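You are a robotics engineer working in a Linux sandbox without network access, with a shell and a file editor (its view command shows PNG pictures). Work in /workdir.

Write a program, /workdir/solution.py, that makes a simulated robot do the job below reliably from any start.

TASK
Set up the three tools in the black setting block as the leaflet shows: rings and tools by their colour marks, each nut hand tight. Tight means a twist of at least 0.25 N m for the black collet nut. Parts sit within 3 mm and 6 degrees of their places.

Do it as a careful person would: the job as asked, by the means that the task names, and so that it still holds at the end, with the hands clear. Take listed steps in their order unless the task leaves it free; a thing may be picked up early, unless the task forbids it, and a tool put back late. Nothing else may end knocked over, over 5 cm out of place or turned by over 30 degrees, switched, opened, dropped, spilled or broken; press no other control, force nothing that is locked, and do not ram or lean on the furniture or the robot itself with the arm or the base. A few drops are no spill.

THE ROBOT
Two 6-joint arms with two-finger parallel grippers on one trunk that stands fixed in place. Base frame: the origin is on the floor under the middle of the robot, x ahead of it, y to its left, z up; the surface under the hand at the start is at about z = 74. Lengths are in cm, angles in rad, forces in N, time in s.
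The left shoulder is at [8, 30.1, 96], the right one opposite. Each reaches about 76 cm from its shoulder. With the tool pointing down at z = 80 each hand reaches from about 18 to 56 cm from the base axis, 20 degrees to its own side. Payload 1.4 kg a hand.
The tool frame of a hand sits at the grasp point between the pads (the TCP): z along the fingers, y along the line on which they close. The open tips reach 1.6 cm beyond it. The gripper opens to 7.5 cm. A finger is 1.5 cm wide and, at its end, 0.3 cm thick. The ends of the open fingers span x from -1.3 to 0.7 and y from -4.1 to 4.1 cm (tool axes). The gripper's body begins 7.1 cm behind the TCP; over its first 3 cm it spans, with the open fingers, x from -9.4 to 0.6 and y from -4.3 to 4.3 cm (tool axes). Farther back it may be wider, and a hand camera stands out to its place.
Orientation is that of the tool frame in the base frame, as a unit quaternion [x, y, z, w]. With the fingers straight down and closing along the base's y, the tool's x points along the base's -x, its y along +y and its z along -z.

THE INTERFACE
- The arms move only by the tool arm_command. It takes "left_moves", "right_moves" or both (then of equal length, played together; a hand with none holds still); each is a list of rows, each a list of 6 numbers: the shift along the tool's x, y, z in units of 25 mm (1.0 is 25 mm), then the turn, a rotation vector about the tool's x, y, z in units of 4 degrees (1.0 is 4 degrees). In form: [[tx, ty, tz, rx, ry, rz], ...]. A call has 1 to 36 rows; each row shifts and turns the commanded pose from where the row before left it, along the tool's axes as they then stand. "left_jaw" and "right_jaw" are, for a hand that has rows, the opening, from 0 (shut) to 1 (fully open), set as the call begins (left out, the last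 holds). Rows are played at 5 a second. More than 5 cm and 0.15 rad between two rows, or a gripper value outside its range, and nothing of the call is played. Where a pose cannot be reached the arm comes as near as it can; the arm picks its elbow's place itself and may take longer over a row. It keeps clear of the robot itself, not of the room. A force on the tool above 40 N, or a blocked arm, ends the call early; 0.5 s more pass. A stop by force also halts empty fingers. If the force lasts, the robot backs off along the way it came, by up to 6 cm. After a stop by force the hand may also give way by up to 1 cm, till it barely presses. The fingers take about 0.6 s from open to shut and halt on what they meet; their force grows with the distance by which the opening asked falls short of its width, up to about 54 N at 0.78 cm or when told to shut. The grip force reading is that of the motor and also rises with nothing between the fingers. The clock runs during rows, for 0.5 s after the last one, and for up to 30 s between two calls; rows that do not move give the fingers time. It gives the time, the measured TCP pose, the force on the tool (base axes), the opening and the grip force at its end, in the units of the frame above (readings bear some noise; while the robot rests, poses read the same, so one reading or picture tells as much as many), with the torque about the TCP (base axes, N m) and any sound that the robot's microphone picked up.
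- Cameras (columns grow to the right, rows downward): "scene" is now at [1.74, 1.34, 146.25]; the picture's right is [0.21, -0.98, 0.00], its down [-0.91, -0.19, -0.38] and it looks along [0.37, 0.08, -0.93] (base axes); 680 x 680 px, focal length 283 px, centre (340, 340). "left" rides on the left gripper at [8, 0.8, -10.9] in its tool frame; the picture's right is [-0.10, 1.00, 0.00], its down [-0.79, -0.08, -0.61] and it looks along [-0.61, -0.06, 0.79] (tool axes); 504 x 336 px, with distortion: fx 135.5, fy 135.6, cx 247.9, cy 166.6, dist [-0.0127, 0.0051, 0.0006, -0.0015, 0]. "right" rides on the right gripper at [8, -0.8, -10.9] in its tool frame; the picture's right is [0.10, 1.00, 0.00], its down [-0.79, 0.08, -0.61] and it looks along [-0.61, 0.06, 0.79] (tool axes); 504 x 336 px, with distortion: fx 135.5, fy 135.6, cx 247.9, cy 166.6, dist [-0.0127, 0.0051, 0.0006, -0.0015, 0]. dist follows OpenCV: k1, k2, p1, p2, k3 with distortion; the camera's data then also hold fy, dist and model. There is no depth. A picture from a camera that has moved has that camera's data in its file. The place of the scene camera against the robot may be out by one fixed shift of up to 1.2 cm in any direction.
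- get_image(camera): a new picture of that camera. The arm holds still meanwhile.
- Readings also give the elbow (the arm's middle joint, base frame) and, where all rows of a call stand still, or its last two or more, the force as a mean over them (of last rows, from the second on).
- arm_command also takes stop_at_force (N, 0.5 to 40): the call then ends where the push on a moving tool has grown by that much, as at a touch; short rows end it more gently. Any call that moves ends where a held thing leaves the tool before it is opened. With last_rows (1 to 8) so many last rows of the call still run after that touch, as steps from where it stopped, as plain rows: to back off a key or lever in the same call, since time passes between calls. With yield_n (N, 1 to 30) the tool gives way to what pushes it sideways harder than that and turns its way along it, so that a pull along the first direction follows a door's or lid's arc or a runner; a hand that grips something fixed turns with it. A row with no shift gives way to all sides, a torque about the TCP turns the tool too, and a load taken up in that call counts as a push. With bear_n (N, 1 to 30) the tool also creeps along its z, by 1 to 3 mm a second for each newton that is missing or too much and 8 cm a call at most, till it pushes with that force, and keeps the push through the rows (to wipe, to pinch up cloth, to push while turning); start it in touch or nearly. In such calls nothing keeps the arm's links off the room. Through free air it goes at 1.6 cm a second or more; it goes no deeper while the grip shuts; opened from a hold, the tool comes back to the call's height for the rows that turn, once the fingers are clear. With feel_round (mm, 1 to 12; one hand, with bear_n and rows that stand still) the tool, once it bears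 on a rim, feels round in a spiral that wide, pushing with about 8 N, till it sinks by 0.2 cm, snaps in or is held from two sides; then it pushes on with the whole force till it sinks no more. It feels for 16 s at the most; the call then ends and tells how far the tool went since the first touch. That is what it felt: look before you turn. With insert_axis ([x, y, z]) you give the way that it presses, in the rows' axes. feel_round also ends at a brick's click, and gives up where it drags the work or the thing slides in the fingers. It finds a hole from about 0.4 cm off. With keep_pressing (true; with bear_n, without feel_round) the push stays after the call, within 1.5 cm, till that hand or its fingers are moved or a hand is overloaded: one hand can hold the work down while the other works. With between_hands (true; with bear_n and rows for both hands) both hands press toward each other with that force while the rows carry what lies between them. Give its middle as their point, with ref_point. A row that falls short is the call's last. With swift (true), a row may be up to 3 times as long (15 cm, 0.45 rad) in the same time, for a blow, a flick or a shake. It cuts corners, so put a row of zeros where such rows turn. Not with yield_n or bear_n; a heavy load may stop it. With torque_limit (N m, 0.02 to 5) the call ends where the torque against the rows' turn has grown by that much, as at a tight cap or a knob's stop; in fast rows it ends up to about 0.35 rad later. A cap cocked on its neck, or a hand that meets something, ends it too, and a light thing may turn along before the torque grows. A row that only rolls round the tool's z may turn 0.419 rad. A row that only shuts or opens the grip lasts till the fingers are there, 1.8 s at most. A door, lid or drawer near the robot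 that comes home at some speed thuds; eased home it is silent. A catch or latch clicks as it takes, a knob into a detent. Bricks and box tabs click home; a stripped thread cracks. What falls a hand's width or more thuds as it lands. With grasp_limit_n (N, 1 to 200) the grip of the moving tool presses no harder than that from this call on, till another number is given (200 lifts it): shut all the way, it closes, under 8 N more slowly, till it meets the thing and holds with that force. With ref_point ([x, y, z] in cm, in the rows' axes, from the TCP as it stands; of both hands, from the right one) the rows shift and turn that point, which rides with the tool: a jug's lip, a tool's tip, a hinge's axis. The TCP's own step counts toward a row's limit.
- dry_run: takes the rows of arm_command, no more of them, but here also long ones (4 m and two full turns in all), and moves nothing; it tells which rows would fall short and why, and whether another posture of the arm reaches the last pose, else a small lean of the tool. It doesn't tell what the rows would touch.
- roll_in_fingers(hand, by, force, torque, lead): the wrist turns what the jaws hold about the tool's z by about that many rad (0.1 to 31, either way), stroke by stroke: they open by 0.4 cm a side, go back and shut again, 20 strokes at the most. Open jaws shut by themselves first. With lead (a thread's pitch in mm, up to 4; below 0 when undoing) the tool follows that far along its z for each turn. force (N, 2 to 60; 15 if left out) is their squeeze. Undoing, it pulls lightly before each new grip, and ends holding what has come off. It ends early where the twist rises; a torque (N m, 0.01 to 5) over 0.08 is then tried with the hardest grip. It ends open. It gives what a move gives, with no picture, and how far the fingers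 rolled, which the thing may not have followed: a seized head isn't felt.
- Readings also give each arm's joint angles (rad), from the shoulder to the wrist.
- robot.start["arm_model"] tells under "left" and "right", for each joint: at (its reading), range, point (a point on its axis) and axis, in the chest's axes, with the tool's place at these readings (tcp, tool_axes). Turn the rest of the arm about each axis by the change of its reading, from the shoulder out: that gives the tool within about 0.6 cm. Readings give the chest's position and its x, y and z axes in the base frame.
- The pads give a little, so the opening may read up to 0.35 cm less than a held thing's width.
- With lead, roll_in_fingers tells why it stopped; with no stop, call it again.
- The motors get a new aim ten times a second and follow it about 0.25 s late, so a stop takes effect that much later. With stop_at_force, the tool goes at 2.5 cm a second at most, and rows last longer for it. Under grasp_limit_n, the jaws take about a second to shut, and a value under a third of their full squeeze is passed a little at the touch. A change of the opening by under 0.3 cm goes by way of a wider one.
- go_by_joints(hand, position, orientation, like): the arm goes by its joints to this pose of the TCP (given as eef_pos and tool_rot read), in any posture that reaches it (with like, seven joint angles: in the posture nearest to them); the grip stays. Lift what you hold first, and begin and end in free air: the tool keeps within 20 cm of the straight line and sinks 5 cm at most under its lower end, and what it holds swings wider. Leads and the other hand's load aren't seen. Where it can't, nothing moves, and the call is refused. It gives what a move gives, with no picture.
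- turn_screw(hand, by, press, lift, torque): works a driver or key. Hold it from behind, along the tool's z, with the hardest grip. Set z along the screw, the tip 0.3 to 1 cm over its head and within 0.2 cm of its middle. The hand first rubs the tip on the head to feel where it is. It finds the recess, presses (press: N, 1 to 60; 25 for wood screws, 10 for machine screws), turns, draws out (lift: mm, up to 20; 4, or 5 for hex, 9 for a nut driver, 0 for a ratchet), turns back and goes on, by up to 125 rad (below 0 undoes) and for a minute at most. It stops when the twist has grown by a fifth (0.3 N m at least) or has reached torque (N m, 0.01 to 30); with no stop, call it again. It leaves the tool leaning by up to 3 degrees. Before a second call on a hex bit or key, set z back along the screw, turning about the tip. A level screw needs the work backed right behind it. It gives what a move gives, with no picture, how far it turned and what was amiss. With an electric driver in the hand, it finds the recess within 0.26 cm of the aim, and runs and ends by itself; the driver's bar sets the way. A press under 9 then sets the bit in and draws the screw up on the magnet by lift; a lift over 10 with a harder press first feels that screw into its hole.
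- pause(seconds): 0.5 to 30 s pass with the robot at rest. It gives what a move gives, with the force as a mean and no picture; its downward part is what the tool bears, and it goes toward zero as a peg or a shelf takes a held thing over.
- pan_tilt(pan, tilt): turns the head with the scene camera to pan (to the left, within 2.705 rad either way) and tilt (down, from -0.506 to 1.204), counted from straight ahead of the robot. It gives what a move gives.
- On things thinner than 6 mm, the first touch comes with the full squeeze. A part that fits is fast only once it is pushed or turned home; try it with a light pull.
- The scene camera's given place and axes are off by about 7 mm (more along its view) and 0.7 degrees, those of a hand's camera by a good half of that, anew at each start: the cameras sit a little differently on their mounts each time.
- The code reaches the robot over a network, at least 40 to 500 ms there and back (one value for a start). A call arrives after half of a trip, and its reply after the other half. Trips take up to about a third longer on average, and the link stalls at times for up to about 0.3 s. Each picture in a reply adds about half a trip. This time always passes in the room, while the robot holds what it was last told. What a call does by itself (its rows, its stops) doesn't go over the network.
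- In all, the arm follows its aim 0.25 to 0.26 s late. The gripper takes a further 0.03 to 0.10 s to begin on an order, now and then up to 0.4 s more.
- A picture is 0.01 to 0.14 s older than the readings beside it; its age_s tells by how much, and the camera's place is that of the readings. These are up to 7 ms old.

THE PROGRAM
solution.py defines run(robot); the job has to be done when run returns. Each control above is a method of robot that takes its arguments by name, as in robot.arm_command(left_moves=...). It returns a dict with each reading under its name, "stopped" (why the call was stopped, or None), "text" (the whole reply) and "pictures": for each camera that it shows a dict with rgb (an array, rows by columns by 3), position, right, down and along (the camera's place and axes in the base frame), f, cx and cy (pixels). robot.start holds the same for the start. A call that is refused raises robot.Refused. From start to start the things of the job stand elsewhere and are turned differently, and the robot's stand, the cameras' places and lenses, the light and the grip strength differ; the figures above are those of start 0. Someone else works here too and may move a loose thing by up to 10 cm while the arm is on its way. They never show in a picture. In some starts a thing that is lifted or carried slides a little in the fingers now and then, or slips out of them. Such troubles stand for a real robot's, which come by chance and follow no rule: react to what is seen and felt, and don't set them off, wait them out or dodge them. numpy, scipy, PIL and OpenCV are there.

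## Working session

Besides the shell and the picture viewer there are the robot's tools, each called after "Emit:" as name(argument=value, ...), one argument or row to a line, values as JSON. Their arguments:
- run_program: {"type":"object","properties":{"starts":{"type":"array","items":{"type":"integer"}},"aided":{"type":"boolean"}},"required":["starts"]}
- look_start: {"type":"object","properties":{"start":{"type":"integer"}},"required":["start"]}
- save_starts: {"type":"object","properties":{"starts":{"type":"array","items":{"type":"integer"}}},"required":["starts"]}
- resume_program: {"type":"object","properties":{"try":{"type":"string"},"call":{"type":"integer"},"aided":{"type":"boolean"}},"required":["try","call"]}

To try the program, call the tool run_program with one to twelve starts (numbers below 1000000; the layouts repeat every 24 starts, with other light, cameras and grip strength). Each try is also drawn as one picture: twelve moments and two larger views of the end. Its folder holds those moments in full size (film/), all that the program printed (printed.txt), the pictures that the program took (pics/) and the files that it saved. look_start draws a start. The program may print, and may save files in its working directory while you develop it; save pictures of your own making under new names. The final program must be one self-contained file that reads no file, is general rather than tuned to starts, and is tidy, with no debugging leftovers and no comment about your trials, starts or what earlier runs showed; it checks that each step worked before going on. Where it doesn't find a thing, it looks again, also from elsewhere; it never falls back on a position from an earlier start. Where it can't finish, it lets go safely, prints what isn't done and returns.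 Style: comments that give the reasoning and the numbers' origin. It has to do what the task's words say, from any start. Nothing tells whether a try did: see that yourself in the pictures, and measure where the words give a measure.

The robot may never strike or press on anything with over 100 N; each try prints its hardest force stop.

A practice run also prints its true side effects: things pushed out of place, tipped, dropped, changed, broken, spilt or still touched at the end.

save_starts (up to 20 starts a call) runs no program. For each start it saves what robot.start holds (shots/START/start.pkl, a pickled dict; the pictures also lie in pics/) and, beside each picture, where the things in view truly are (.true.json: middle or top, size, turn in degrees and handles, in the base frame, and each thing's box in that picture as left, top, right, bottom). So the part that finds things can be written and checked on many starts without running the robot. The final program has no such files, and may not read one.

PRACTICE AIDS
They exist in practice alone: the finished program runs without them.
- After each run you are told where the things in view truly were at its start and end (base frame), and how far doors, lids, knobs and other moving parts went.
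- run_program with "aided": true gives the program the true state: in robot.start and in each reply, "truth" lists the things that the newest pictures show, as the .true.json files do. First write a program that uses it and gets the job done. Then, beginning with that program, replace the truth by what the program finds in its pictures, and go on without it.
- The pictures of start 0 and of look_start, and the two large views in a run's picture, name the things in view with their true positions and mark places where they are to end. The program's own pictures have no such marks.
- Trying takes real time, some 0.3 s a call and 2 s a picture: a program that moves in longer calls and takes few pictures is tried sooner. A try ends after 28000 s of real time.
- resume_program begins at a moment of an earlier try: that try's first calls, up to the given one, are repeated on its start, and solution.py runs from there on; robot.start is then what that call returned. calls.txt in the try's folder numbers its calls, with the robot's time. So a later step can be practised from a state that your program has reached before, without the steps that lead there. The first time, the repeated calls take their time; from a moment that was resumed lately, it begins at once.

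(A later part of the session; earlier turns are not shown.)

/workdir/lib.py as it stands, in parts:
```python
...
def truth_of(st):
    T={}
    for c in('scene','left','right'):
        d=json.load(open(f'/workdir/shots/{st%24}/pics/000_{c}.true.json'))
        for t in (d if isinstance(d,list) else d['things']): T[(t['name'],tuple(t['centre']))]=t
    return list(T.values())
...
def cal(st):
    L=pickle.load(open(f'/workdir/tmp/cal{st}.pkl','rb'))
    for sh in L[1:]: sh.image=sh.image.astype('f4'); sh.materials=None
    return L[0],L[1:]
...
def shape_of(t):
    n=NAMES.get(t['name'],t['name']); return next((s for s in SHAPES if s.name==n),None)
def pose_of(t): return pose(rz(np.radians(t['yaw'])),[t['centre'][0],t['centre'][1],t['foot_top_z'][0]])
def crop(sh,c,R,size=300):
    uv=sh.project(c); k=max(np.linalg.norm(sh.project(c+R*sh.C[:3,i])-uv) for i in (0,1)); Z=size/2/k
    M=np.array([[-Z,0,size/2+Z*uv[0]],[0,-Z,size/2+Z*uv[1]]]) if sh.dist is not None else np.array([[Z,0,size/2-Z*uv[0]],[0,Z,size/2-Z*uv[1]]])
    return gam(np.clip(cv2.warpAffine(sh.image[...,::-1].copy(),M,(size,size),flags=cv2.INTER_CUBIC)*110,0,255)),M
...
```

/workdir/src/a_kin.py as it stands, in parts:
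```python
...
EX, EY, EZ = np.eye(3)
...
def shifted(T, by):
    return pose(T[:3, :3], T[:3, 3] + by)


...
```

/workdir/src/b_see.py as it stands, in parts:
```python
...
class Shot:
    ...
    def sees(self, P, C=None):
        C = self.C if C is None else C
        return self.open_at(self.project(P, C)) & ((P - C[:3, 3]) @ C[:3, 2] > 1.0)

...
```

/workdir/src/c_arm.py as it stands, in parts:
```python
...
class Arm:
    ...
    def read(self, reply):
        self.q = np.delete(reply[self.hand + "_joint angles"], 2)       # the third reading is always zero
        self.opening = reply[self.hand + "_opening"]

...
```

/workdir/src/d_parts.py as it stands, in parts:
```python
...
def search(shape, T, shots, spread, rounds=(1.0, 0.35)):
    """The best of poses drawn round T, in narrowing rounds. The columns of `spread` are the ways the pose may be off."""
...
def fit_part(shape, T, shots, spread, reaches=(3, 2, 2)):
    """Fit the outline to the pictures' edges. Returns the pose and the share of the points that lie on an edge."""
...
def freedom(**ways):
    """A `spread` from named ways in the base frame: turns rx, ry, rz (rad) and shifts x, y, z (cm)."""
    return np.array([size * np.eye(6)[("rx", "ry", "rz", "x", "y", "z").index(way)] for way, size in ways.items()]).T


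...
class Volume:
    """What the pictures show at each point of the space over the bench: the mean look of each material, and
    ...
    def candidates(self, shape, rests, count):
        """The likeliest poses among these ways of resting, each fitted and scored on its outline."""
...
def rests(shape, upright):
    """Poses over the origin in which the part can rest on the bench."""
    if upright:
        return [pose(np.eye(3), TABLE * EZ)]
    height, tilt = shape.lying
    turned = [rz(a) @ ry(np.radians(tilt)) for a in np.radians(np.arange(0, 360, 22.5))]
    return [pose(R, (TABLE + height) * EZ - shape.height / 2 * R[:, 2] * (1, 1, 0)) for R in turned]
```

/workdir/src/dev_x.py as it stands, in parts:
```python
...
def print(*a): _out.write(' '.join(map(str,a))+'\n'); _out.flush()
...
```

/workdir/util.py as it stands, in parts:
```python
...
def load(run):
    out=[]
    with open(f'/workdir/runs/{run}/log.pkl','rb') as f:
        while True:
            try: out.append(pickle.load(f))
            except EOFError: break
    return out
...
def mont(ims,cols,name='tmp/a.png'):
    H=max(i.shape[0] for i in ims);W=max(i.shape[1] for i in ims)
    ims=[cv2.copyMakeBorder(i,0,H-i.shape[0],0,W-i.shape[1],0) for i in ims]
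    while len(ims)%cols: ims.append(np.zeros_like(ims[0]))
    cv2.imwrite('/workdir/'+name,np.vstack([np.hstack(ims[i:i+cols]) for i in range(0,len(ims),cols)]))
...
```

```bash
cd /workdir; cat src/d_parts.py
```

```text
# ---------------------------------------------------------------------------------------------
# The parts

MATERIALS = ("mirror", "grey", "dark", "gold") + COLOURS + ("wood",)
NOTHING = -1


def materials(shot):
    """How much each pixel looks like each material, 0 to 1. The bounds lie between the values that the
    surfaces show in balanced pictures: wood has a redness of 0.2 and a blueness of -0.28, steel 0.07 and -0.03.
    Upright steel mirrors the bench and has no look of its own."""
    def ramp(x, none, full):
        return np.clip((x - none) / (full - none), 0, 1)

    if shot.materials is None:
        rgb = np.log(shot.image + 0.06)
        light, red, blue = rgb.mean(axis=-1), rgb[..., 0] - rgb[..., 1], rgb[..., 2] - rgb[..., 1]
        warm = ramp(abs(red - 0.23), 0.3, 0.15)
        shot.materials = np.stack([
            np.zeros_like(light),
            ramp(abs(blue), 0.22, 0.09) * ramp(abs(red - 0.07), 0.25, 0.12) * ramp(light, -1.0, -0.5),
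            ramp(light, -0.3, -1.0) * ramp(abs(red - 0.12), 0.45, 0.3) * ramp(abs(blue + 0.15), 0.55, 0.35),
            ramp(blue, -0.35, -0.6) * warm,
            ramp(red, 0.35, 0.7) * ramp(blue, -0.7, -0.4),
            ramp(blue, -0.45, -0.8) * warm,
            ramp(red, 0.0, -0.35) * ramp(blue, 0.0, -0.2),
            ramp(abs(blue + 0.3), 0.17, 0.09) * ramp(abs(red - 0.2), 0.12, 0.06) * ramp(light, -1.1, -0.7)], axis=-1)
    return shot.materials


class Shape:
    """A turned part. Its profile runs from the foot up the outside and down the bore, as (radius,
    height, material up to the next corner); it was measured in close pictures. `tip` is how far above
    the foot the fingertips end, `seat` and `entry` the foot's height over the bench in its place and
    where it just clears the parts below. `lying` is the foot's height and the axis' tilt when it has toppled."""

    FINE = 0.025

    def __init__(self, name, step, profile, width, tip, seat, entry, lying, weight, squeeze, colour=None, flats=np.inf):
        self.name, self.step, self.colour, self.flats = name, step, colour, flats
        self.width, self.tip, self.seat, self.entry, self.lying = width, tip, seat, entry, lying
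        self.weight, self.squeeze = weight, squeeze
        self.corners = np.array([corner[:2] for corner in profile])
        self.material = np.array([MATERIALS.index(corner[2]) for corner in profile] + [NOTHING])
        self.radius, self.height = self.corners.max(axis=0)
        self.sides = list(zip(self.corners, np.roll(self.corners, -1, axis=0)))
        # The section as a picture: each cell inside holds the number of the nearest side.
        grid = np.stack(np.meshgrid(np.arange(0, self.radius + 0.1, self.FINE),
                                    np.arange(0, self.height + 0.1, self.FINE)), axis=-1)
        inside = cv2.fillPoly(np.zeros(grid.shape[:2], np.uint8), [np.round(self.corners / self.FINE).astype(np.int32)], 1)
        away = [np.linalg.norm(a + np.clip((grid - a) @ (b - a) / np.sum((b - a) ** 2), 0.02, 0.98)[..., None] * (b - a)
                               - grid, axis=-1) + 9 * (a[0] == b[0] == 0) for a, b in self.sides]
        self.section = np.where(inside, np.argmin(away, axis=0), NOTHING)
        self.skin = np.vstack([self.circle(*(a + (b - a) * share), 0.35) for a, b in self.sides
                               for share in np.linspace(0, 1, int(np.linalg.norm(b - a) / 0.5) + 1, endpoint=False)])

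    def circle(self, r, z, spacing):
        P = r * ring_of(int(2 * np.pi * r / spacing) + 1) + z * EZ
        P[:, 1] = np.clip(P[:, 1], -self.flats, self.flats)
        return P

    def side_at(self, P):
        """The side nearest to each point that lies inside the part."""
        rows, columns = self.section.shape
        r = np.minimum(np.hypot(P[..., 0], P[..., 1]) / self.FINE + 0.5, columns - 1).astype(int)
        z = np.clip(P[..., 2] / self.FINE + 0.5, -1, rows - 1)
        side, across = np.where(z < 0, NOTHING, self.section[z.astype(int), r]), np.abs(P[..., 1]) - self.flats
        return np.where(across > 0, NOTHING, np.where(across > -0.06, np.minimum(side, 0), side))   # flats are as side 0

    def first_hit(self, eye, P):
        """Follow the rays from the eye through the points: the side that each meets, and how far past its point."""
        ray = (P - eye) / np.linalg.norm(P - eye, axis=1, keepdims=True)
        reach = np.hypot(self.radius, self.height / 2)
        depth = ((self.height / 2 * EZ - P) * ray).sum(axis=1)[:, None] + np.arange(-reach, reach, 0.06)
        sides = self.side_at((P[:, None] + depth[..., None] * ray[:, None]).astype(np.float32))
        rows, first = np.arange(len(P)), np.argmax(sides != NOTHING, axis=1)
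        return sides[rows, first], np.where(sides[rows, first] == NOTHING, np.inf, depth[rows, first])

    def outline(self, T, shot):
        """The rims and limbs that the picture shows of the part at pose T, with the materials on their two sides."""
        eye, points, along = apply(inv(T), shot.C[:3, 3]), [], []
        for (r0, z0), (r1, z1) in self.sides:
            if r0 > 0.45:
                P = self.circle(r0, z0, 0.3)
                points.append(P)
                along.append(np.roll(P, -1, axis=0) - np.roll(P, 1, axis=0))
            cosine = (r0 + (r1 - r0) * (eye[2] - z0) / (z1 - z0)) / np.hypot(*eye[:2]) if z1 - z0 > 0.45 else 2.0
            for turn in (1, -1) * bool(abs(cosine) < 1):
                u = rz(np.arctan2(eye[1], eye[0]) + turn * np.arccos(cosine))[:, 0]
                if max(r0, r1) * abs(u[1]) < self.flats:
                    share = np.arange(0.15, z1 - z0 - 0.1, 0.25) / (z1 - z0)
                    points.append(np.outer(r0 + (r1 - r0) * share, u) + np.outer(z0 + (z1 - z0) * share, EZ))
                    along.append(np.tile((r1 - r0) * u + (z1 - z0) * EZ, (len(share), 1)))
        P, along = np.vstack(points), np.vstack(along)
        along /= np.linalg.norm(along, axis=1, keepdims=True)
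        out = np.cross(along, P - eye)
        out /= np.linalg.norm(out, axis=1, keepdims=True)
        (a, depth_a), (b, depth_b) = self.first_hit(eye, P - 0.1 * out), self.first_hit(eye, P + 0.1 * out)
        swap = (depth_b < depth_a) & ((a == NOTHING) | (self.material[b] != 0)) | (self.material[a] == 0) & (b != NOTHING)
        a, b, out[swap] = np.where(swap, b, a), np.where(swap, a, b), -out[swap]
        ok = (self.material[a] != self.material[b]) & (np.minimum(depth_a, depth_b) > -0.7)
        ok &= shot.sees(apply(T, P))
        outline = Outline()
        outline.add(P[ok], along[ok], out[ok], (0, 0, 0))
        return outline.placed(T), np.maximum(self.material[np.c_[a, b][ok]], 0)


def tool(name, colour, head, width, lying):
    shank = [(0, 0, "mirror"), (0.58, 0, "mirror"), (0.58, 4.05, colour)]
    return Shape(name, "tool", shank + head, width, 5.5, 8.4, 12.3, lying, 0.6, 40, colour)


SHAPES = [
    Shape("collet chuck", "chuck",
          [(0, 0, "mirror"), (2.2, 0, "mirror"), (2.3, 3.2, "mirror"), (3.12, 3.2, "mirror"), (3.15, 5.75, "grey"),
           (2.0, 5.8, "mirror"), (2.0, 8.1, "grey"), (1.57, 8.1, "grey"), (1.55, 9.75, "grey"), (1.22, 9.78, "dark"),
           (0.9, 7.4, "dark"), (0, 7.4, "dark")], 4.0, 6.05, 1.0, 5.6, (2.65, 90), 6.6, 54, flats=2.65),
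    Shape("spring collet", "collet",
          [(0.55, 0, "mirror"), (0.9, 0, "mirror"), (1.25, 2.5, "mirror"), (1.2, 3.1, "grey"), (1.05, 3.4, "grey"),
           (0.58, 3.35, "dark")], 2.5, 2.2, 8.4, 10.8, (0.85, 82), 0.5, 40),
    Shape("collet nut", "nut",
          [(1.6, 0, "dark"), (2.1, 0, "dark"), (2.1, 1.8, "dark"), (1.95, 1.85, "dark"), (1.87, 2.3, "dark"),
           (0.9, 2.3, "dark"), (0.9, 1.8, "dark"), (1.6, 1.8, "dark")], 4.2, 0.45, 10.75, 11.8, (2.1, 90), 1.0, 40),
    tool("twist drill", "red", [(0.58, 5.55, "gold"), (0.48, 11.1, "gold"), (0, 11.4, "gold")], 1.2, (0.58, 90)),
    tool("countersink", "yellow", [(0.58, 5.7, "dark"), (1.2, 6.1, "dark"), (1.25, 7.2, "dark"), (0, 8.5, "dark")],
         2.5, (0.55, 83)),
    tool("edge finder", "green", [(0.58, 5.65, "dark"), (0.85, 5.7, "dark"), (0.85, 8.6, "dark"), (0.2, 8.8, "mirror"),
                                  (0.2, 10.4, "mirror"), (0.4, 10.8, "mirror"), (0, 11.2, "mirror")], 1.7, (0.55, 87)),
] + [Shape(c + " ring", "ring", [(2.1, 0, c), (2.65, 0, c), (2.6, 1.36, c), (2.12, 1.4, c)],
           5.3, 0.2, 6.8, 10.8, (2.65, 90), 0.1, 25, c) for c in COLOURS]


def evidence(shape, T, shots, nudges=np.zeros((1, 6))):
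    """For each small move of the part about its middle: how well the two sides of its outline show the
    materials that they should (-1 to 1). Also the weight of what is in view."""
    middle, total, weight = apply(T, shape.height / 2 * EZ), np.zeros(len(nudges)), 0.0
    for shot in shots:
        sharpness = shot.focal[0] / np.linalg.norm(middle - shot.C[:3, 3])          # px per cm
        if sharpness < 2.5:
            continue
        outline, sides = shape.outline(T, shot)
        outline, sides = outline.keep(sides[:, 0] > 0), sides[sides[:, 0] > 0]
        if not len(sides):
            continue
        across = max(1.1, 0.16 * sharpness) * outline.drawn(shot)[1][:, None]
        uv = shot.project(outline.P[:, None] + nudges[:, 3:] + np.cross(nudges[:, :3], (outline.P - middle)[:, None]))
        step = sample(materials(shot), uv - across) - sample(materials(shot), uv + across)
        rows = np.arange(len(sides))
        g = (step[rows, :, sides[:, 0]] - step[rows, :, sides[:, 1]]) / (1 + (sides[:, 1:] > 0))
        total, weight = total + min(sharpness, 8) * g.sum(axis=0), weight + min(sharpness, 8) * len(g)
    return total / max(weight, 60.0), weight


def moved(shape, T, x):
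    """The pose after a turn x[:3] about the part's middle and a shift x[3:]."""
    half = pose(np.eye(3), shape.height / 2 * EZ)
    return nudged(T @ half, x) @ inv(half)


def search(shape, T, shots, spread, rounds=(1.0, 0.35)):
    """The best of poses drawn round T, in narrowing rounds. The columns of `spread` are the ways the pose may be off."""
    draws = np.random.default_rng(1).uniform(-1.7, 1.7, (300, spread.shape[1]))
    draws[0] = 0
    for scale in rounds:
        nudges = scale * draws @ spread.T
        scores = evidence(shape, T, shots, nudges)[0]
        T = moved(shape, T, nudges[np.argmax(scores)])
    return T, scores.max()


def fit_part(shape, T, shots, spread, reaches=(3, 2, 2)):
    """Fit the outline to the pictures' edges. Returns the pose and the share of the points that lie on an edge."""
    x, information, share = np.zeros(spread.shape[1]), np.eye(spread.shape[1]), 0.0
    for reach in reaches:
        at, seen, count = moved(shape, T, spread @ x), [], 0
        for shot in shots:
            outline = shape.outline(at, shot)[0]
            if len(outline.P):
                index, found, normal = outline.match(shot, shot.C, reach)
                seen.append((shot, apply(inv(at), outline.P[index]), found, normal))
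                count += len(outline.P)
        if count < 10:
            return T, 0.0
        x, _, r = robust_fit(lambda v: np.concatenate([
            ((shot.project(apply(moved(shape, T, spread @ v), P)) - found) * normal).sum(axis=1)
            for shot, P, found, normal in seen]), x, np.zeros(len(x)), information, reach / 3, sigma=1.5)
        share = (np.abs(r) < 1.0).sum() / count
    return moved(shape, T, spread @ x), share


def freedom(**ways):
    """A `spread` from named ways in the base frame: turns rx, ry, rz (rad) and shifts x, y, z (cm)."""
    return np.array([size * np.eye(6)[("rx", "ry", "rz", "x", "y", "z").index(way)] for way, size in ways.items()]).T


def best_spin(shape, T, shots):
    """The chuck turned about its axis till its flats fit."""
    turned = [T @ pose(rz(a), (0, 0, 0)) for a in np.radians(np.arange(0, 180, 15))]
    return max(turned, key=lambda U: evidence(shape, U, shots)[0][0])


class Volume:
    """What the pictures show at each point of the space over the bench: the mean look of each material, and
    whether any of them sees bare wood through the point."""

    X, Y, Z, STEP = np.arange(23.0, 84.0, 0.5), np.arange(-70.0, 70.0, 0.5), np.arange(0.5, 12.0, 1.0), 0.5

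    def __init__(self, shots):
        self.shots = shots
        P = np.stack(np.meshgrid(self.X, self.Y, TABLE + self.Z, indexing="ij"), axis=-1).astype(np.float32)
        total, count = np.zeros(P.shape[:3] + (len(MATERIALS),), np.float32), np.zeros(P.shape[:3], np.float32)
        self.bare = np.zeros(P.shape[:3], np.float32)
        for shot in shots:
            sharpness = shot.focal[0] / np.linalg.norm(P - shot.C[:3, 3], axis=-1)
            near = (sharpness > 2.3) & ((P - shot.C[:3, 3]) @ shot.C[:3, 2] > 1.0)
            uv = shot.project(P[near])
            weight, look = shot.open_at(uv) * sharpness[near], sample(materials(shot), uv)
            total[near] += weight[:, None] * look
            count[near] += weight
            self.bare[near] = np.maximum(self.bare[near], look[:, -1] * (weight > 0))
        self.seen = count > 0
        self.look = np.ascontiguousarray((total / np.maximum(count, 1.0)[..., None]).transpose(3, 2, 0, 1))

    def response(self, shape, rest):
        """For each place on the bench, how much more the part's surfaces show there than round about."""
        P = shape.skin[np.abs(shape.first_hit(apply(inv(rest), (-25, 0, TABLE + 60)), shape.skin)[1]) < 0.15]
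        material = shape.material[shape.side_at(P)]
        P = apply(rest, P)
        total, kinds = 0.0, set(material[material > 0])
        for kind in kinds:
            level = np.clip(P[material == kind, 2] - TABLE, 0, len(self.Z) - 1).astype(int)
            cell = np.round(P[material == kind, :2] / self.STEP).astype(int) + 16
            for z in set(level):
                kernel = np.zeros((33, 33), np.float32)
                np.add.at(kernel, tuple(cell[level == z].T), 1 / len(level) / len(kinds))
                total = total + cv2.filter2D(self.look[kind, z], -1, kernel)
        return total - cv2.GaussianBlur(total, (0, 0), 4.0)

    def candidates(self, shape, rests, count):
        """The likeliest poses among these ways of resting, each fitted and scored on its outline."""
        responses = np.array([self.response(shape, rest) for rest in rests])
        best, found = responses.max(axis=0), []
        peaks = np.argwhere((best == cv2.dilate(best, np.ones((7, 7)))) & (best > 0.03))
        for i, j in sorted(peaks, key=lambda p: -best[tuple(p)])[:count]:
            T = shifted(rests[np.argmax(responses[:, i, j])], (self.X[i], self.Y[j], 0))
            shots = sorted((s for s in self.shots if s.sees(T[None, :3, 3] + EZ)[0]),
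                           key=lambda s: np.linalg.norm(T[:3, 3] - s.C[:3, 3]) / s.focal[0])[:5]
            spread = freedom(x=0.45, y=0.45, rz=0.0 if T[2, 2] > 0.9 else 0.15)
            found.append(search(shape, T, shots, spread) + (shots, best[i, j]))
        return found


def rests(shape, upright):
    """Poses over the origin in which the part can rest on the bench."""
    if upright:
        return [pose(np.eye(3), TABLE * EZ)]
    height, tilt = shape.lying
    turned = [rz(a) @ ry(np.radians(tilt)) for a in np.radians(np.arange(0, 360, 22.5))]
    return [pose(R, (TABLE + height) * EZ - shape.height / 2 * R[:, 2] * (1, 1, 0)) for R in turned]
```

```bash
cd /workdir; cat src/dev_log.py src/dev_x.py lib.py t12.py mk.sh
```

```text
import pickle as _pk, time as _tm
class Rec:
    """development only: records every call"""
    def __init__(s, robot):
        s._r = robot; s.start = robot.start; s.Refused = robot.Refused; s.n = 0
        s._f = open('log.pkl', 'wb'); s._put('start', {}, robot.start)
    def _put(s, name, k, r):
        r = dict(r); r.pop('text', None) if name in ('get_image',) else None
        r['pictures'] = {c: {a: b for a, b in p.items() if a != 'rgb'} for c, p in r.get('pictures', {}).items()}
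        _pk.dump((s.n, name, k, r), s._f); s._f.flush()
    def note(s, **k):
        _pk.dump((s.n, 'note', k, {}), s._f); s._f.flush()
    def __getattr__(s, name):
        def f(**k):
            s.n += 1
            r = getattr(s._r, name)(**k); s._put(name, k, r); return r
        return f

np.set_printoptions(precision=2,suppress=True,linewidth=170)
_out=open('out.txt','w')
def print(*a): _out.write(' '.join(map(str,a))+'\n'); _out.flush()
def at(p,yaw,lean): return pose(attitude(np.radians(yaw),np.radians(lean)),p)
def snap(o): return np.array([49.5+5*round((o[0]-49.5)/5),3.9+5*round((o[1]-3.9)/5),74.])
def swing(rig,goals,**k):
    routes={}; n=2
    for arm,T in goals.items():
        q=arm.joints(T); assert in_range(q),q
        n=max(n,len(between(arm.true(),T)))
    for arm,T in goals.items():
        q=arm.joints(T); routes[arm]=[arm.wanted+(q-arm.wanted)*u for u in np.r_[np.arange(1,n)/n,1-.35/n,1-.08/n,1]]
    return rig.play(routes,**k)
def boot(robot):
    rig=Rig(robot); L,R=rig.arms['left'],rig.arms['right']; rig.empty=COLOURS
    swing(rig,{a:at([46,48*SIDE[h],114],25*SIDE[h],72) for h,a in rig.arms.items()})
    robot.pan_tilt(pan=0.0,tilt=1.0); sc=Shot(robot.get_image(camera='scene')['pictures']['scene']); sc.balance(); rig.origin=snap(find_block(sc))
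    for h,a in rig.arms.items():
        sh=Shot(robot.get_image(camera=h)['pictures'][h]); sh.image/=np.median(sh.image)
        x,cov,share=fit_camera(sh,hand_outline(h,a.opening),a.mount,np.diag([.005]*3+[.45]*3)**2); a.mount=nudged(a.mount,x)
    y=rig.origin[1]
    for l,r in ((((46,10,100),-15,20),((46,-48,100),-15,20)),(((48,48,100),10,20),((46,-10,100),15,20)),(((44,30,98),-25,25),((44,-30,98),25,25))):
        swing(rig,{L:at(*l),R:at(*r)}); rig.look(L); rig.look(R)
    return rig,L,R
def truth(rig,name,near=None):
    T=[t for t in rig.reply['truth'] if t['name']==name]
    return min(T,key=lambda t:np.linalg.norm(np.array(t['centre'][:2])-near[:2]) if near is not None else 0) if T else None
def tell(rig,arm,tag,goal=None,name=None,near=None):
    r=rig.reply; h=arm.hand; T=arm.true(); s='%-8s'%tag
    if goal is not None: d=difference(T,goal); s+=' err%s %sdeg'%(d[3:],np.degrees(d[:3]).round(1))
    s+=' F%s Mz%.2f op%.2f'%(np.array(r[h+'_wrist_force']),r[h+'_ft_torque'][2],arm.opening)
    t=truth(rig,name,T[:3,3] if near is None else near) if name else None
    if t: s+=' | %s y%s t%s'%(t['centre'],t['yaw'],t['tilt'])
    if r['stopped']: s+=' STOP '+r['stopped']
    s+=''.join(' ##'+l for l in r['text'].split('\n') if not l.startswith(('time','left','right','chest','head')))
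    print(s)

up=lambda T,h:shifted(T,[0,0,h])
def grasp_pose(c,z,head,lean,g):
    T=at([c[0],c[1],z],head,lean); return shifted(T,-T[:3,:3]@np.array([g[0],0,g[1]]))
def pick(rig,A,*a):
    for k in range(4):
        t=pick1(rig,A,*a)
        if A.opening>.3: return t
        A.force=0*EZ; print('SLIPPED'); rig.look(A)
def pick1(rig,A,N,near,h,head,lean,g,jaw,W,lift,limit=200):
    t=truth(rig,N,np.array(near)); G=grasp_pose(t['centre'],t['foot_top_z'][0]+h,head,lean,g); z=A.true()[2,3]
    rig.go(A,up(A.true(),max(0,96-z)),up(G,96-G[2,3]),up(G,4.5),jaw=jaw); rig.look(A)
    t2=min([u for u in rig.reply['truth'] if u['name']==N],key=lambda u:abs(wrap(u['yaw']-t['yaw'],360))+np.linalg.norm(np.subtract(u['centre'],t['centre'])))
    if np.linalg.norm(np.subtract(t2['centre'],t['centre']))>.3:
        t=t2; G=grasp_pose(t['centre'],t['foot_top_z'][0]+h,head,lean,g); rig.go(A,up(G,4.5)); print('moved',t)
    rig.go(A,up(G,1.0),step=1.5); rig.settle(A,up(G,1.0),.15); rig.go(A,G,step=1); tell(rig,A,'at '+N[-6:],G,N)
    rig.play({A:[A.wanted]*8},jaw=0,free=False,grasp_limit_n=limit); tell(rig,A,'grip',G,N); rig.look(A)
    A.force=W*EZ; rig.play({A:[A.wanted]*4},free=False); rig.go(A,up(G,4),step=1); tell(rig,A,'lift',up(G,4),N)
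    if A.opening>.3: rig.go(A,up(G,lift))
    return t
def drop(rig,A,N,jaw,W=0):
    A.force=0*EZ; P=A.true(); rig.go(A,P,free=False); tell(rig,A,'eased',P,N); rig.play({A:[A.wanted]*4},jaw=jaw,free=False); tell(rig,A,'open',P,N)
    rig.go(A,up(P,5)); tell(rig,A,'away',up(P,5),N); rig.look(A)
def lower(rig,A,N,P,hs,lift):
    rig.go(A,up(P,lift),up(P,hs[0]+1.5)); rig.look(A); rig.go(A,up(P,hs[0]),step=1); rig.settle(A,up(P,hs[0])); rig.look(A); tell(rig,A,'over',up(P,hs[0]),N)
    for h in hs[1:]: rig.go(A,up(P,h),step=.5,free=False); tell(rig,A,'in %.1f'%h,up(P,h),N)
def save(rig,tag,**k):
    _pk.dump(dict(arms={h:vars(a) for h,a in rig.arms.items()},origin=rig.origin,empty=rig.empty,k=k),open('ck_%s.pkl'%tag,'wb')); print('CHECKPOINT',tag,'call',rig.robot.n)
def restore(robot,run,tag):
    d=_pk.load(open('/workdir/runs/%s/ck_%s.pkl'%(run,tag),'rb')); rig=Rig.__new__(Rig); rig.robot=robot; rig.reply=robot.start; rig.origin=d['origin']; rig.empty=d['empty']; rig.arms={}
    for h,v in d['arms'].items(): rig.arms[h]=Arm.__new__(Arm); vars(rig.arms[h]).update(v)
    return rig,rig.arms['left'],rig.arms['right'],d['k']
from util import *
for _f in sorted(glob.glob('/workdir/src/[b-h]_*.py')): exec(compile(open(_f).read(),_f,'exec'))
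def pic(s):
    d=dict(s); d['rgb']=s['bgr'][...,::-1]; return d
def mkshot(s): return Shot(pic(s))
def view(sh,Z=3): return cv2.resize(gam(np.clip(sh.image[...,::-1]*110,0,255)),None,fx=Z,fy=Z,interpolation=cv2.INTER_CUBIC)
def show(sh,o,C=None,Z=3,col=(255,0,255),im=None):
    if im is None: im=view(sh,Z)
    uv,n,ok=o.drawn(sh,C); t=n[:,::-1]*[-1,1]*.6
    for u,t in zip(uv[ok],t[ok]): draw(im,np.array([u-t,u+t]),Z,col)
    return im
def truth_of(st):
    T={}
    for c in('scene','left','right'):
        d=json.load(open(f'/workdir/shots/{st%24}/pics/000_{c}.true.json'))
        for t in (d if isinstance(d,list) else d['things']): T[(t['name'],tuple(t['centre']))]=t
    return list(T.values())
def snap(o): return np.array([49.5+5*round((o[0]-49.5)/5),3.9+5*round((o[1]-3.9)/5),74.])
def cal(st):
    L=pickle.load(open(f'/workdir/tmp/cal{st}.pkl','rb'))
    for sh in L[1:]: sh.image=sh.image.astype('f4'); sh.materials=None
    return L[0],L[1:]
def sideview(sh,c,R=5,z0=-2.5,z1=13,K=28):
    d=np.r_[np.array(c[:2])-sh.C[:2,3],0]; d/=np.linalg.norm(d); t=np.cross(d,EZ)
    u,z=np.meshgrid(np.arange(-R,R,1/K),np.arange(z1,z0,-1/K)); P=np.r_[c[:2],74]+u[...,None]*t+z[...,None]*EZ
    uv=sh.project(P).astype('f4'); im=gam(np.clip(cv2.remap(sh.image,uv,None,cv2.INTER_CUBIC)[...,::-1]*110,0,255))
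    return np.ascontiguousarray(im),t
def recal(run,upto=10**9):
    """calibrated shots of a logged run (re-fitted offline)"""
    S=shots(run); start=dict(load(run)[0][3]); start['pictures']={s['cam']:pic(s) for s in S[:3]}
    sc=mkshot(S[3]); sc.balance(); origin=snap(find_block(sc)); arms={h:Arm(h,start) for h in HANDS}; out=[]
    for s in S[4:6]:
        a=arms[s['cam']]; a.read(s['last']); sh=mkshot(s); sh.image/=np.median(sh.image)
        a.mount=nudged(a.mount,fit_camera(sh,hand_outline(a.hand,a.opening),a.mount,np.diag([.005]*3+[.45]*3)**2)[0])
    for s in S[6:]:
        if s['cam']=='scene' or s['n']>upto: continue
        a=arms[s['cam']]; q0=a.q; a.read(s['last']); a.way=np.clip(a.way+(a.q-q0)/.002,-1,1)
        sh=mkshot(s); sh.C,prior=a.camera(); hide(sh,[apply(a.true(),P) for P in hand_pieces(a.opening)]); sh.balance()
        x,cov,share=fit_camera(sh,bench_outline(origin,sh.C[:3,3]),sh.C,prior)
        wide=np.linalg.inv(np.linalg.inv(cov)-.96*np.linalg.inv(prior)); a.learn(nudged(sh.C,wide@np.linalg.solve(cov,x)),wide); sh.C=a.camera()[0]
        sh.truth=s['truth']; sh.n=s['n']; sh.T=a.true(); sh.softened={}; out.append(sh)
    return origin,out
NAMES={'bare collet chuck':'collet chuck','black collet nut':'collet nut',**{c+' marker ring':c+' ring' for c in COLOURS}}
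def shape_of(t):
    n=NAMES.get(t['name'],t['name']); return next((s for s in SHAPES if s.name==n),None)
def pose_of(t): return pose(rz(np.radians(t['yaw'])),[t['centre'][0],t['centre'][1],t['foot_top_z'][0]])
def crop(sh,c,R,size=300):
    uv=sh.project(c); k=max(np.linalg.norm(sh.project(c+R*sh.C[:3,i])-uv) for i in (0,1)); Z=size/2/k
    M=np.array([[-Z,0,size/2+Z*uv[0]],[0,-Z,size/2+Z*uv[1]]]) if sh.dist is not None else np.array([[Z,0,size/2-Z*uv[0]],[0,Z,size/2-Z*uv[1]]])
    return gam(np.clip(cv2.warpAffine(sh.image[...,::-1].copy(),M,(size,size),flags=cv2.INTER_CUBIC)*110,0,255)),M
def overlay(sh,o,c,R,size=300,txt=''):
    im,M=crop(sh,c,R,size); uv,n,ok=o.drawn(sh); uv=uv@M[:,:2].T+M[:,2]; n=n@M[:,:2].T/abs(M[0,0])
    for u,nn,m in zip(uv[ok],n[ok],o.inner[ok]): cv2.circle(im,tuple((u*16).astype(int)),20,[(255,255,0),(255,0,255),(0,255,0),(0,128,255),(255,255,255),(255,0,0),(0,0,255)][m],-1,cv2.LINE_AA,4)
    cv2.putText(im,txt,(2,12),0,.45,(0,255,255)); return im
exec(open('lib.py').read())
import time
np.set_printoptions(precision=2)
R={}
for st in range(24,36):
    o,S=cal(st); TR=truth_of(st); t0=time.time(); V=Volume(S); t1=time.time()
    for s in SHAPES:
        tr=[t for t in TR if shape_of(t) is s]
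        C=V.candidates(s,rests(s,True),5 if s.colour else 9)
        good=[];bad=[]
        for T,sc,sh,resp in C:
            t=min(TR,key=lambda t:np.linalg.norm(T[:2,3]-t['centre'][:2])); d=np.linalg.norm(T[:2,3]-t['centre'][:2])
            if t in tr and d<1.5: good.append((sc,resp,d))
            else: bad.append((sc,resp,st,t['name'] if d<3 else (T[:2,3]-o[:2]).round()))
        R.setdefault(s.name,[[],[],0]); R[s.name][0]+=good; R[s.name][1]+=bad; R[s.name][2]+=len(tr)
    print(st,'%.1f %.1f'%(t1-t0,time.time()-t1),end='; ')
print()
for k,(g,b,n) in R.items():
    g=np.array(g); print(k,len(g),'/',n,'score',np.percentile(g[:,0],[0,10,50]),'resp',np.percentile(g[:,1],[0,10,50]),'err',np.percentile(g[:,2],[50,90,100]))
    print('    bad',[('%.2f %.2f'%x[:2],x[2],str(x[3])) for x in sorted(b,key=lambda x:-x[0])[:4]])
#!/bin/bash
cd /workdir; cat src/[a-h]_*.py src/dev_log.py src/dev_x.py "$@" > solution.py; python3 -c "import ast;ast.parse(open('solution.py').read())"
```

View /workdir/start0/pics/000_scene.png

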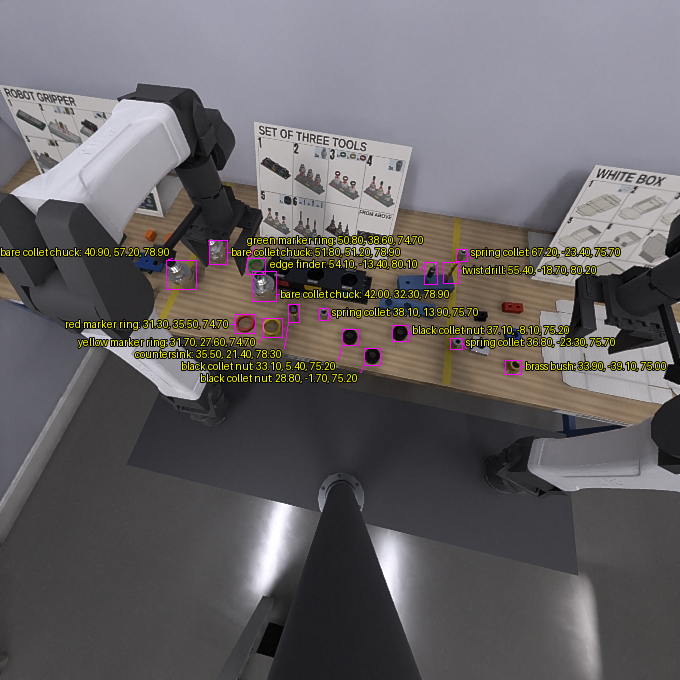

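```bash
cd /workdir; cat util.py; cat src/exp7.py src/exp8.py; python3 - <<'E'
exec(open('lib.py').read())
for t in truth_of(0): print({k:v for k,v in t.items() if k!='box' and k!='box_px'})
E
```

```text
import pickle,json,glob,os,sys
exec(open('/workdir/src/a_kin.py').read())
np.set_printoptions(precision=3,suppress=True,linewidth=170)
def load(run):
    out=[]
    with open(f'/workdir/runs/{run}/log.pkl','rb') as f:
        while True:
            try: out.append(pickle.load(f))
            except EOFError: break
    return out
def Tof(r,h): return pose(Rotation.from_quat(r[h+'_tool_rot']).as_matrix(),r[h+'_eef_pos'])
def qof(r,h): return np.delete(r[h+'_joint angles'],2)
def img(run,n,c): return cv2.imread(f'/workdir/runs/{run}/pics/{n:03d}_{c}.png')
def shots(run):
    L=load(run); out=[]; last=None; truth=None
    files={c:sorted(glob.glob(f'/workdir/runs/{run}/pics/*_{c}.png'),key=lambda f:int(os.path.basename(f).split('_')[0])) for c in ('left','right','scene')}
    for n,name,k,r in L:
        if 'left_eef_pos' in r: last=r
        if r.get('truth'): truth=r['truth']
        for c,p in r.get('pictures',{}).items():
            d=dict(p,n=n,cam=c,run=run,truth=truth,last=last); d['file']=files[c].pop(0); d['bgr']=cv2.imread(d['file'])
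            d['C']=pose(np.array([p['right'],p['down'],p['along']]).T,p['position'])
            if c!='scene': d['T']=Tof(last,c); d['q']=qof(last,c)
            out.append(d)
    return out
def proj(s,P,C=None):
    C=s['C'] if C is None else C
    X=(np.asarray(P,float)-C[:3,3])@C[:3,:3]; z=np.maximum(X[...,2],1e-3); x=X[...,0]/z; y=X[...,1]/z
    if 'dist' in s:
        k1,k2,p1,p2,_=s['dist']; r2=np.minimum(x*x+y*y,8); g=1+k1*r2+k2*r2*r2
        x,y=x*g+2*p1*x*y+p2*(r2+2*x*x),y*g+p1*(r2+2*y*y)+2*p2*x*y
    return np.stack([s['cx']+s['f']*x,s['cy']+s.get('fy',s['f'])*y],-1)
def circ(c,r,z,n=40):
    a=np.linspace(0,2*np.pi,n); return np.c_[c[0]+r*np.cos(a),c[1]+r*np.sin(a),np.full(n,z)]
def draw(im,uv,S,col=(255,0,255),off=0.5):
    cv2.polylines(im,[np.clip(((uv+off)*S-.5)*16,-1e6,1e6).astype('i4')],False,col,1,cv2.LINE_AA,4)
def mont(ims,cols,name='tmp/a.png'):
    H=max(i.shape[0] for i in ims);W=max(i.shape[1] for i in ims)
    ims=[cv2.copyMakeBorder(i,0,H-i.shape[0],0,W-i.shape[1],0) for i in ims]
    while len(ims)%cols: ims.append(np.zeros_like(ims[0]))
    cv2.imwrite('/workdir/'+name,np.vstack([np.hstack(ims[i:i+cols]) for i in range(0,len(ims),cols)]))
def gam(im,g=.7): return (255*(im/255.)**g).astype('u1')
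def run(robot):
    robot=Rec(robot); rig,L,R=boot(robot); bore=rig.origin+[0,-10,0]
    swing(rig,{L:at([36,45,104],20,30)}); A=R
    N='bare collet chuck'; t=pick(rig,A,N,[35,-13],7.4,45,30,(0,0),6,6.6,9)
    P=grasp_pose(bore,75+7.4,-30,30,(0,0)); lower(rig,A,N,P,[3.5,1,0],7); A.force=-3*EZ; rig.go(A,P,free=False); tell(rig,A,'press',P,N); drop(rig,A,N,6); rig.empty=('red','yellow')
    g=(-.1,.9)
    N='spring collet'; t=pick(rig,A,N,[40,-40],2.9,-10,15,g,5,0.5,16,20)
    P=grasp_pose(bore,84.8+2.9,15,20,g); lower(rig,A,N,P,[.6,-1,-1.8,-2.2],3); drop(rig,A,N,4.5)
    save(rig,'collet',bore=bore); N='black collet nut'; g=(-.1,.6); t=pick(rig,A,N,[34,-22],1.3,10,25,g,6.5,1.0,16,20)
    P=grasp_pose(bore,84.8+1.3,60,25,g); lower(rig,A,N,P,[1.6,.6,0,-.4],4); rig.look(A)
    A.force=-3*EZ; z=(A.true()@[g[0],0,g[1],1])[2]
    for k in range(16):
        rig.play({A:rig.route(A,[grasp_pose(bore,z,x,25,g) for x in np.linspace(60,-40,20)[1:]])},free=False); P=grasp_pose(bore,z,-40,25,g); tell(rig,A,'turn%d'%k,P,N)
        tight=abs(rig.reply['right_ft_torque'][2])>.25
        z=truth(rig,N,bore)['centre'][2]+.2; A.force=0*EZ
        rig.go(A,grasp_pose(bore,z,-40,25,g),free=False); rig.play({A:[A.wanted]*3},jaw=6,free=False)
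        rig.play({A:rig.route(A,[grasp_pose(bore,z,x,25,g) for x in np.r_[np.linspace(-40,60,18)[1:],60]])}); save(rig,'n%d'%k,z=z,bore=bore)
        if tight or z<85: break
        rig.play({A:[A.wanted]*7},jaw=0,free=False); A.force=-1*EZ
    rig.look(A)
def run(robot):
    robot=Rec(robot); rig,L,A,k=restore(robot,'015_start32','n13'); bore=k['bore']; N='twist drill'
    rig.go(A,up(A.true(),8)); rig.look(A); g=(-.1,.6)
    t=pick(rig,A,N,[57,-44],7.0,-25,35,g,3.5,0.7,14,30)
    P=grasp_pose(bore,85.8+7.0,0,35,g)   # foot on the collet top
    rig.go(A,up(P,3)); rig.look(A)
    for off in ((0,0),(0,.2),(.3,0),(0,0)):
        Q=shifted(P,[off[0],off[1],0]); rig.go(A,up(Q,1.0),step=1); rig.settle(A,up(Q,1.0)); tell(rig,A,'over%s'%(off,),up(Q,1.0),N)
        for h in (.3,-.2,-.7,-1.2): rig.go(A,up(Q,h),step=.5,free=False); tell(rig,A,'in %.1f'%h,up(Q,h),N)
    for h in (-2,-3,-3.5,-4,-4.5): rig.go(A,up(P,h),step=.5,free=False); tell(rig,A,'in %.1f'%h,up(P,h),N)
    rig.look(A); drop(rig,A,N,3.5); save(rig,'drill',bore=bore)
    N='black collet nut'; g=(-.1,.6); z=85.4; G=lambda x:grasp_pose(bore,z,x,45,g)
    B=shifted(G(50),-6*G(50)[:3,2]); rig.go(A,shifted(A.true(),-6*A.true()[:3,2]),B,jaw=7); rig.look(A); rig.go(A,G(50),step=1.5); rig.settle(A,G(50)); rig.look(A); tell(rig,A,'at nut',G(50),N)
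    for k in range(2):
        rig.play({A:[A.wanted]*7},jaw=0,free=False,grasp_limit_n=200); tell(rig,A,'grip',G(50),N)
        if k==0:
            rig.play({A:rig.route(A,[G(x) for x in np.linspace(50,-50,20)[1:]])},free=False); tell(rig,A,'turn',G(-50),N)
            rig.play({A:[A.wanted]*3},jaw=6.5,free=False); rig.play({A:rig.route(A,[G(x) for x in np.r_[np.linspace(-50,50,18)[1:],50]])})
    x=50
    while x>-50:
        mz=rig.reply['right_ft_torque'][2]; d=1.0 if mz>.2 and mz<1.5 else 4
        rig.play({A:rig.route(A,[G(x-d/2),G(x-d)])},free=False); x-=d; tell(rig,A,'x%.0f'%x,G(x),N)
        if mz>.2 and 'n' not in dir(): n=0
        if 'n' in dir():
            n+=1
            if n>14: break
    rig.go(A,A.true(),free=False); rig.play({A:[A.wanted]*3},jaw=6.5,free=False); tell(rig,A,'open',None,N); tell(rig,A,'drill',None,'twist drill');tell(rig,A,'chuck',None,'bare collet chuck')
    rig.go(A,shifted(A.true(),-7*A.true()[:3,2])); rig.look(A)
{'name': 'bare collet chuck', 'centre': [42.0, 32.3, 78.9], 'size': [6.3, 5.3, 9.8], 'yaw': -50.0, 'tilt': 0, 'foot_top_z': [74.0, 83.8]}
{'name': 'red marker ring', 'centre': [31.3, 35.5, 74.7], 'size': [5.3, 5.3, 1.4], 'yaw': -123.0, 'tilt': 0, 'foot_top_z': [74.0, 75.4]}
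{'name': 'spring collet', 'centre': [36.8, -23.3, 75.7], 'size': [2.5, 2.5, 3.4], 'yaw': 47.0, 'tilt': 0, 'foot_top_z': [74.0, 77.4]}
{'name': 'twist drill', 'centre': [55.4, -18.7, 80.2], 'size': [1.2, 1.2, 11.4], 'yaw': 14.0, 'tilt': 0, 'foot_top_z': [74.5, 85.9]}
{'name': 'bare collet chuck', 'centre': [51.8, 51.2, 78.9], 'size': [6.3, 5.3, 9.8], 'yaw': 7.0, 'tilt': 0, 'foot_top_z': [74.0, 83.8]}
{'name': 'yellow marker ring', 'centre': [31.7, 27.6, 74.7], 'size': [5.3, 5.3, 1.4], 'yaw': 179.0, 'tilt': 0, 'foot_top_z': [74.0, 75.4]}
{'name': 'spring collet', 'centre': [38.1, 13.9, 75.7], 'size': [2.5, 2.5, 3.4], 'yaw': -164.0, 'tilt': 0, 'foot_top_z': [74.0, 77.4]}
{'name': 'countersink', 'centre': [35.5, 21.4, 78.3], 'size': [2.5, 2.5, 8.5], 'yaw': 43.0, 'tilt': 0, 'foot_top_z': [74.0, 82.5]}
{'name': 'bare collet chuck', 'centre': [40.9, 57.2, 78.9], 'size': [6.3, 5.3, 9.8], 'yaw': -52.0, 'tilt': 0, 'foot_top_z': [74.0, 83.8]}
{'name': 'green marker ring', 'centre': [50.8, 38.6, 74.7], 'size': [5.3, 5.3, 1.4], 'yaw': 73.0, 'tilt': 0, 'foot_top_z': [74.0, 75.4]}
{'name': 'spring collet', 'centre': [67.2, -23.4, 75.7], 'size': [2.5, 2.5, 3.4], 'yaw': -154.0, 'tilt': 0, 'foot_top_z': [74.0, 77.4]}
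{'name': 'edge finder', 'centre': [54.1, -13.4, 80.1], 'size': [1.8, 1.8, 11.2], 'yaw': 14.0, 'tilt': 0, 'foot_top_z': [74.5, 85.7]}
{'name': 'black collet nut', 'centre': [33.1, 5.4, 75.2], 'size': [4.2, 4.2, 2.3], 'yaw': -90.0, 'tilt': 0, 'foot_top_z': [74.0, 76.3]}
{'name': 'black collet nut', 'centre': [28.8, -1.7, 75.2], 'size': [4.2, 4.2, 2.3], 'yaw': -47.0, 'tilt': 0, 'foot_top_z': [74.0, 76.3]}
{'name': 'black collet nut', 'centre': [37.1, -8.1, 75.2], 'size': [4.2, 4.2, 2.3], 'yaw': 96.0, 'tilt': 0, 'foot_top_z': [74.0, 76.3]}
{'name': 'brass bush', 'centre': [33.9, -39.1, 75.0], 'size': [3.8, 3.8, 2.0], 'yaw': -90.0, 'tilt': 0, 'foot_top_z': [74.0, 76.0]}
```

```bash
cd /workdir; cat > t13.py <<'E'
exec(open('lib.py').read())
import time
np.set_printoptions(precision=2)
L=pickle.load(open('tmp/close.pkl','rb')); print(type(L),len(L))
S=L if isinstance(L,list) else sum(L.values(),[])
rng=np.random.default_rng(0); R={}
for k,sh in enumerate(S):
    sh.image=sh.image.astype('f4'); sh.materials=None
    for t in sh.truth:
        s=shape_of(t)
        if s is None or t['tilt']>5: continue
        T=pose_of(t); d=np.linalg.norm(T[:3,3]-sh.C[:3,3])
        if d>24 or not sh.sees(T[None,:3,3]+s.height/2*EZ)[0]: continue
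        held=np.linalg.norm(np.array(t['centre'])[:2]-sh.T[:2,3])<1 and T[2,3]>74.7 and sh.T[2,3]-T[2,3]<s.height+1
        T0=shifted(T,np.r_[rng.normal(0,.3,2),0]); t0=time.time()
        T1,sc=search(s,T0,[sh],freedom(x=.4,y=.4)); t1=time.time()
        T2,share=fit_part(s,T1,[sh],freedom(x=.3,y=.3)); t2=time.time()
        v=T[:3,3]-sh.C[:3,3]; v[2]=0; v/=np.linalg.norm(v); w=np.cross(EZ,v)
        e1=T1[:3,3]-T[:3,3]; e2=T2[:3,3]-T[:3,3]
        R.setdefault((s.name if s.step!='ring' else 'ring',T[2,3]>74.7),[]).append((e1@v,e1@w,e2@v,e2@w,sc,share,t1-t0,t2-t1))
    sh.materials=None; sh.softened={}
for k,r in sorted(R.items()):
    r=np.array(r); print(k,len(r),'med',np.median(r,0),'mad',1.5*np.median(abs(r-np.median(r,0)),0)[:4],'minsc',np.percentile(r[:,4],10).round(2))
E
python3 t13.py
```

```text
<class 'list'> 89
('collet chuck', np.False_) 6 med [-0.03 -0.07  0.01 -0.05  0.64  0.78  0.03  0.02] mad [0.04 0.03 0.02 0.03] minsc 0.58
('collet chuck', np.True_) 25 med [-0.11 -0.04 -0.02 -0.03  0.27  0.51  0.03  0.02] mad [0.14 0.05 0.07 0.06] minsc 0.17
('collet nut', np.False_) 39 med [0.01 0.03 0.03 0.01 0.51 0.78 0.01 0.01] mad [0.12 0.06 0.08 0.05] minsc 0.42
('collet nut', np.True_) 26 med [-0.08 -0.05 -0.07 -0.06  0.64  0.8   0.01  0.01] mad [0.06 0.07 0.06 0.09] minsc 0.49
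('countersink', np.False_) 6 med [0.04 0.04 0.03 0.05 0.62 0.8  0.01 0.01] mad [0.04 0.02 0.05 0.01] minsc 0.56
('edge finder', np.False_) 4 med [-0.01 -0.03 -0.01 -0.02  0.89  0.68  0.01  0.01] mad [0.06 0.04 0.05 0.03] minsc 0.87
('ring', np.False_) 4 med [ 0.04  0.03 -0.02  0.02  0.85  0.84  0.01  0.01] mad [0.04 0.01 0.03 0.01] minsc 0.75
('ring', np.True_) 14 med [-0.03 -0.01 -0.05  0.03  0.33  0.57  0.01  0.01] mad [0.13 0.09 0.05 0.02] minsc 0.32
('spring collet', np.False_) 16 med [0.11 0.03 0.06 0.04 0.69 0.54 0.01 0.01] mad [0.04 0.05 0.06 0.04] minsc 0.61
('spring collet', np.True_) 25 med [-0.07 -0.01 -0.05 -0.04  0.16  0.41  0.01  0.01] mad [0.2  0.18 0.33 0.17] minsc 0.01
('twist drill', np.False_) 4 med [0.02 0.03 0.02 0.04 0.79 0.54 0.01 0.01] mad [0.08 0.02 0.05 0.02] minsc 0.65
('twist drill', np.True_) 9 med [0.24 0.02 0.14 0.   0.59 0.51 0.01 0.01] mad [0.57 0.1  0.28 0.07] minsc 0.51
```

```bash
cd /workdir; cat > t14.py <<'E'
exec(open('lib.py').read())
np.set_printoptions(precision=2)
ims=[]
for st in range(24,36):
    o,S=cal(st); TR=truth_of(st); V=Volume(S); s=SHAPES[1]
    tr=[t for t in TR if shape_of(t) is s]
    C=V.candidates(s,rests(s,True),30)
    for t in tr:
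        k=[i for i,c in enumerate(C) if np.linalg.norm(c[0][:2,3]-t['centre'][:2])<1]
        if not k or k[0]>5:
            print(st,t['centre'],'block',o,k,[('%.2f %.2f'%(C[i][1],C[i][3])) for i in k])
            c=np.array(t['centre']); sh=sorted((x for x in S if x.sees(c[None])[0]),key=lambda x:np.linalg.norm(c-x.C[:3,3])/x.focal[0])[:4]
            if not k or k[0]>8: ims+=[crop(x,c,6,200)[0] for x in sh]+[np.zeros((200,200,3),'u1')]*(4-len(sh))
mont(ims,8)
E
python3 t14.py
```

```text
24 [67.2, -23.4, 75.7] block [49.5 18.9 74. ] [13] ['0.70 0.27']
26 [60.8, -50.3, 75.7] block [ 49.5 -11.1  74. ] [11] ['0.65 0.28']
28 [42.2, -32.3, 75.7] block [49.5  8.9 74. ] [29] ['0.54 0.25']
28 [61.2, -26.9, 75.7] block [49.5  8.9 74. ] [10] ['0.66 0.28']
```

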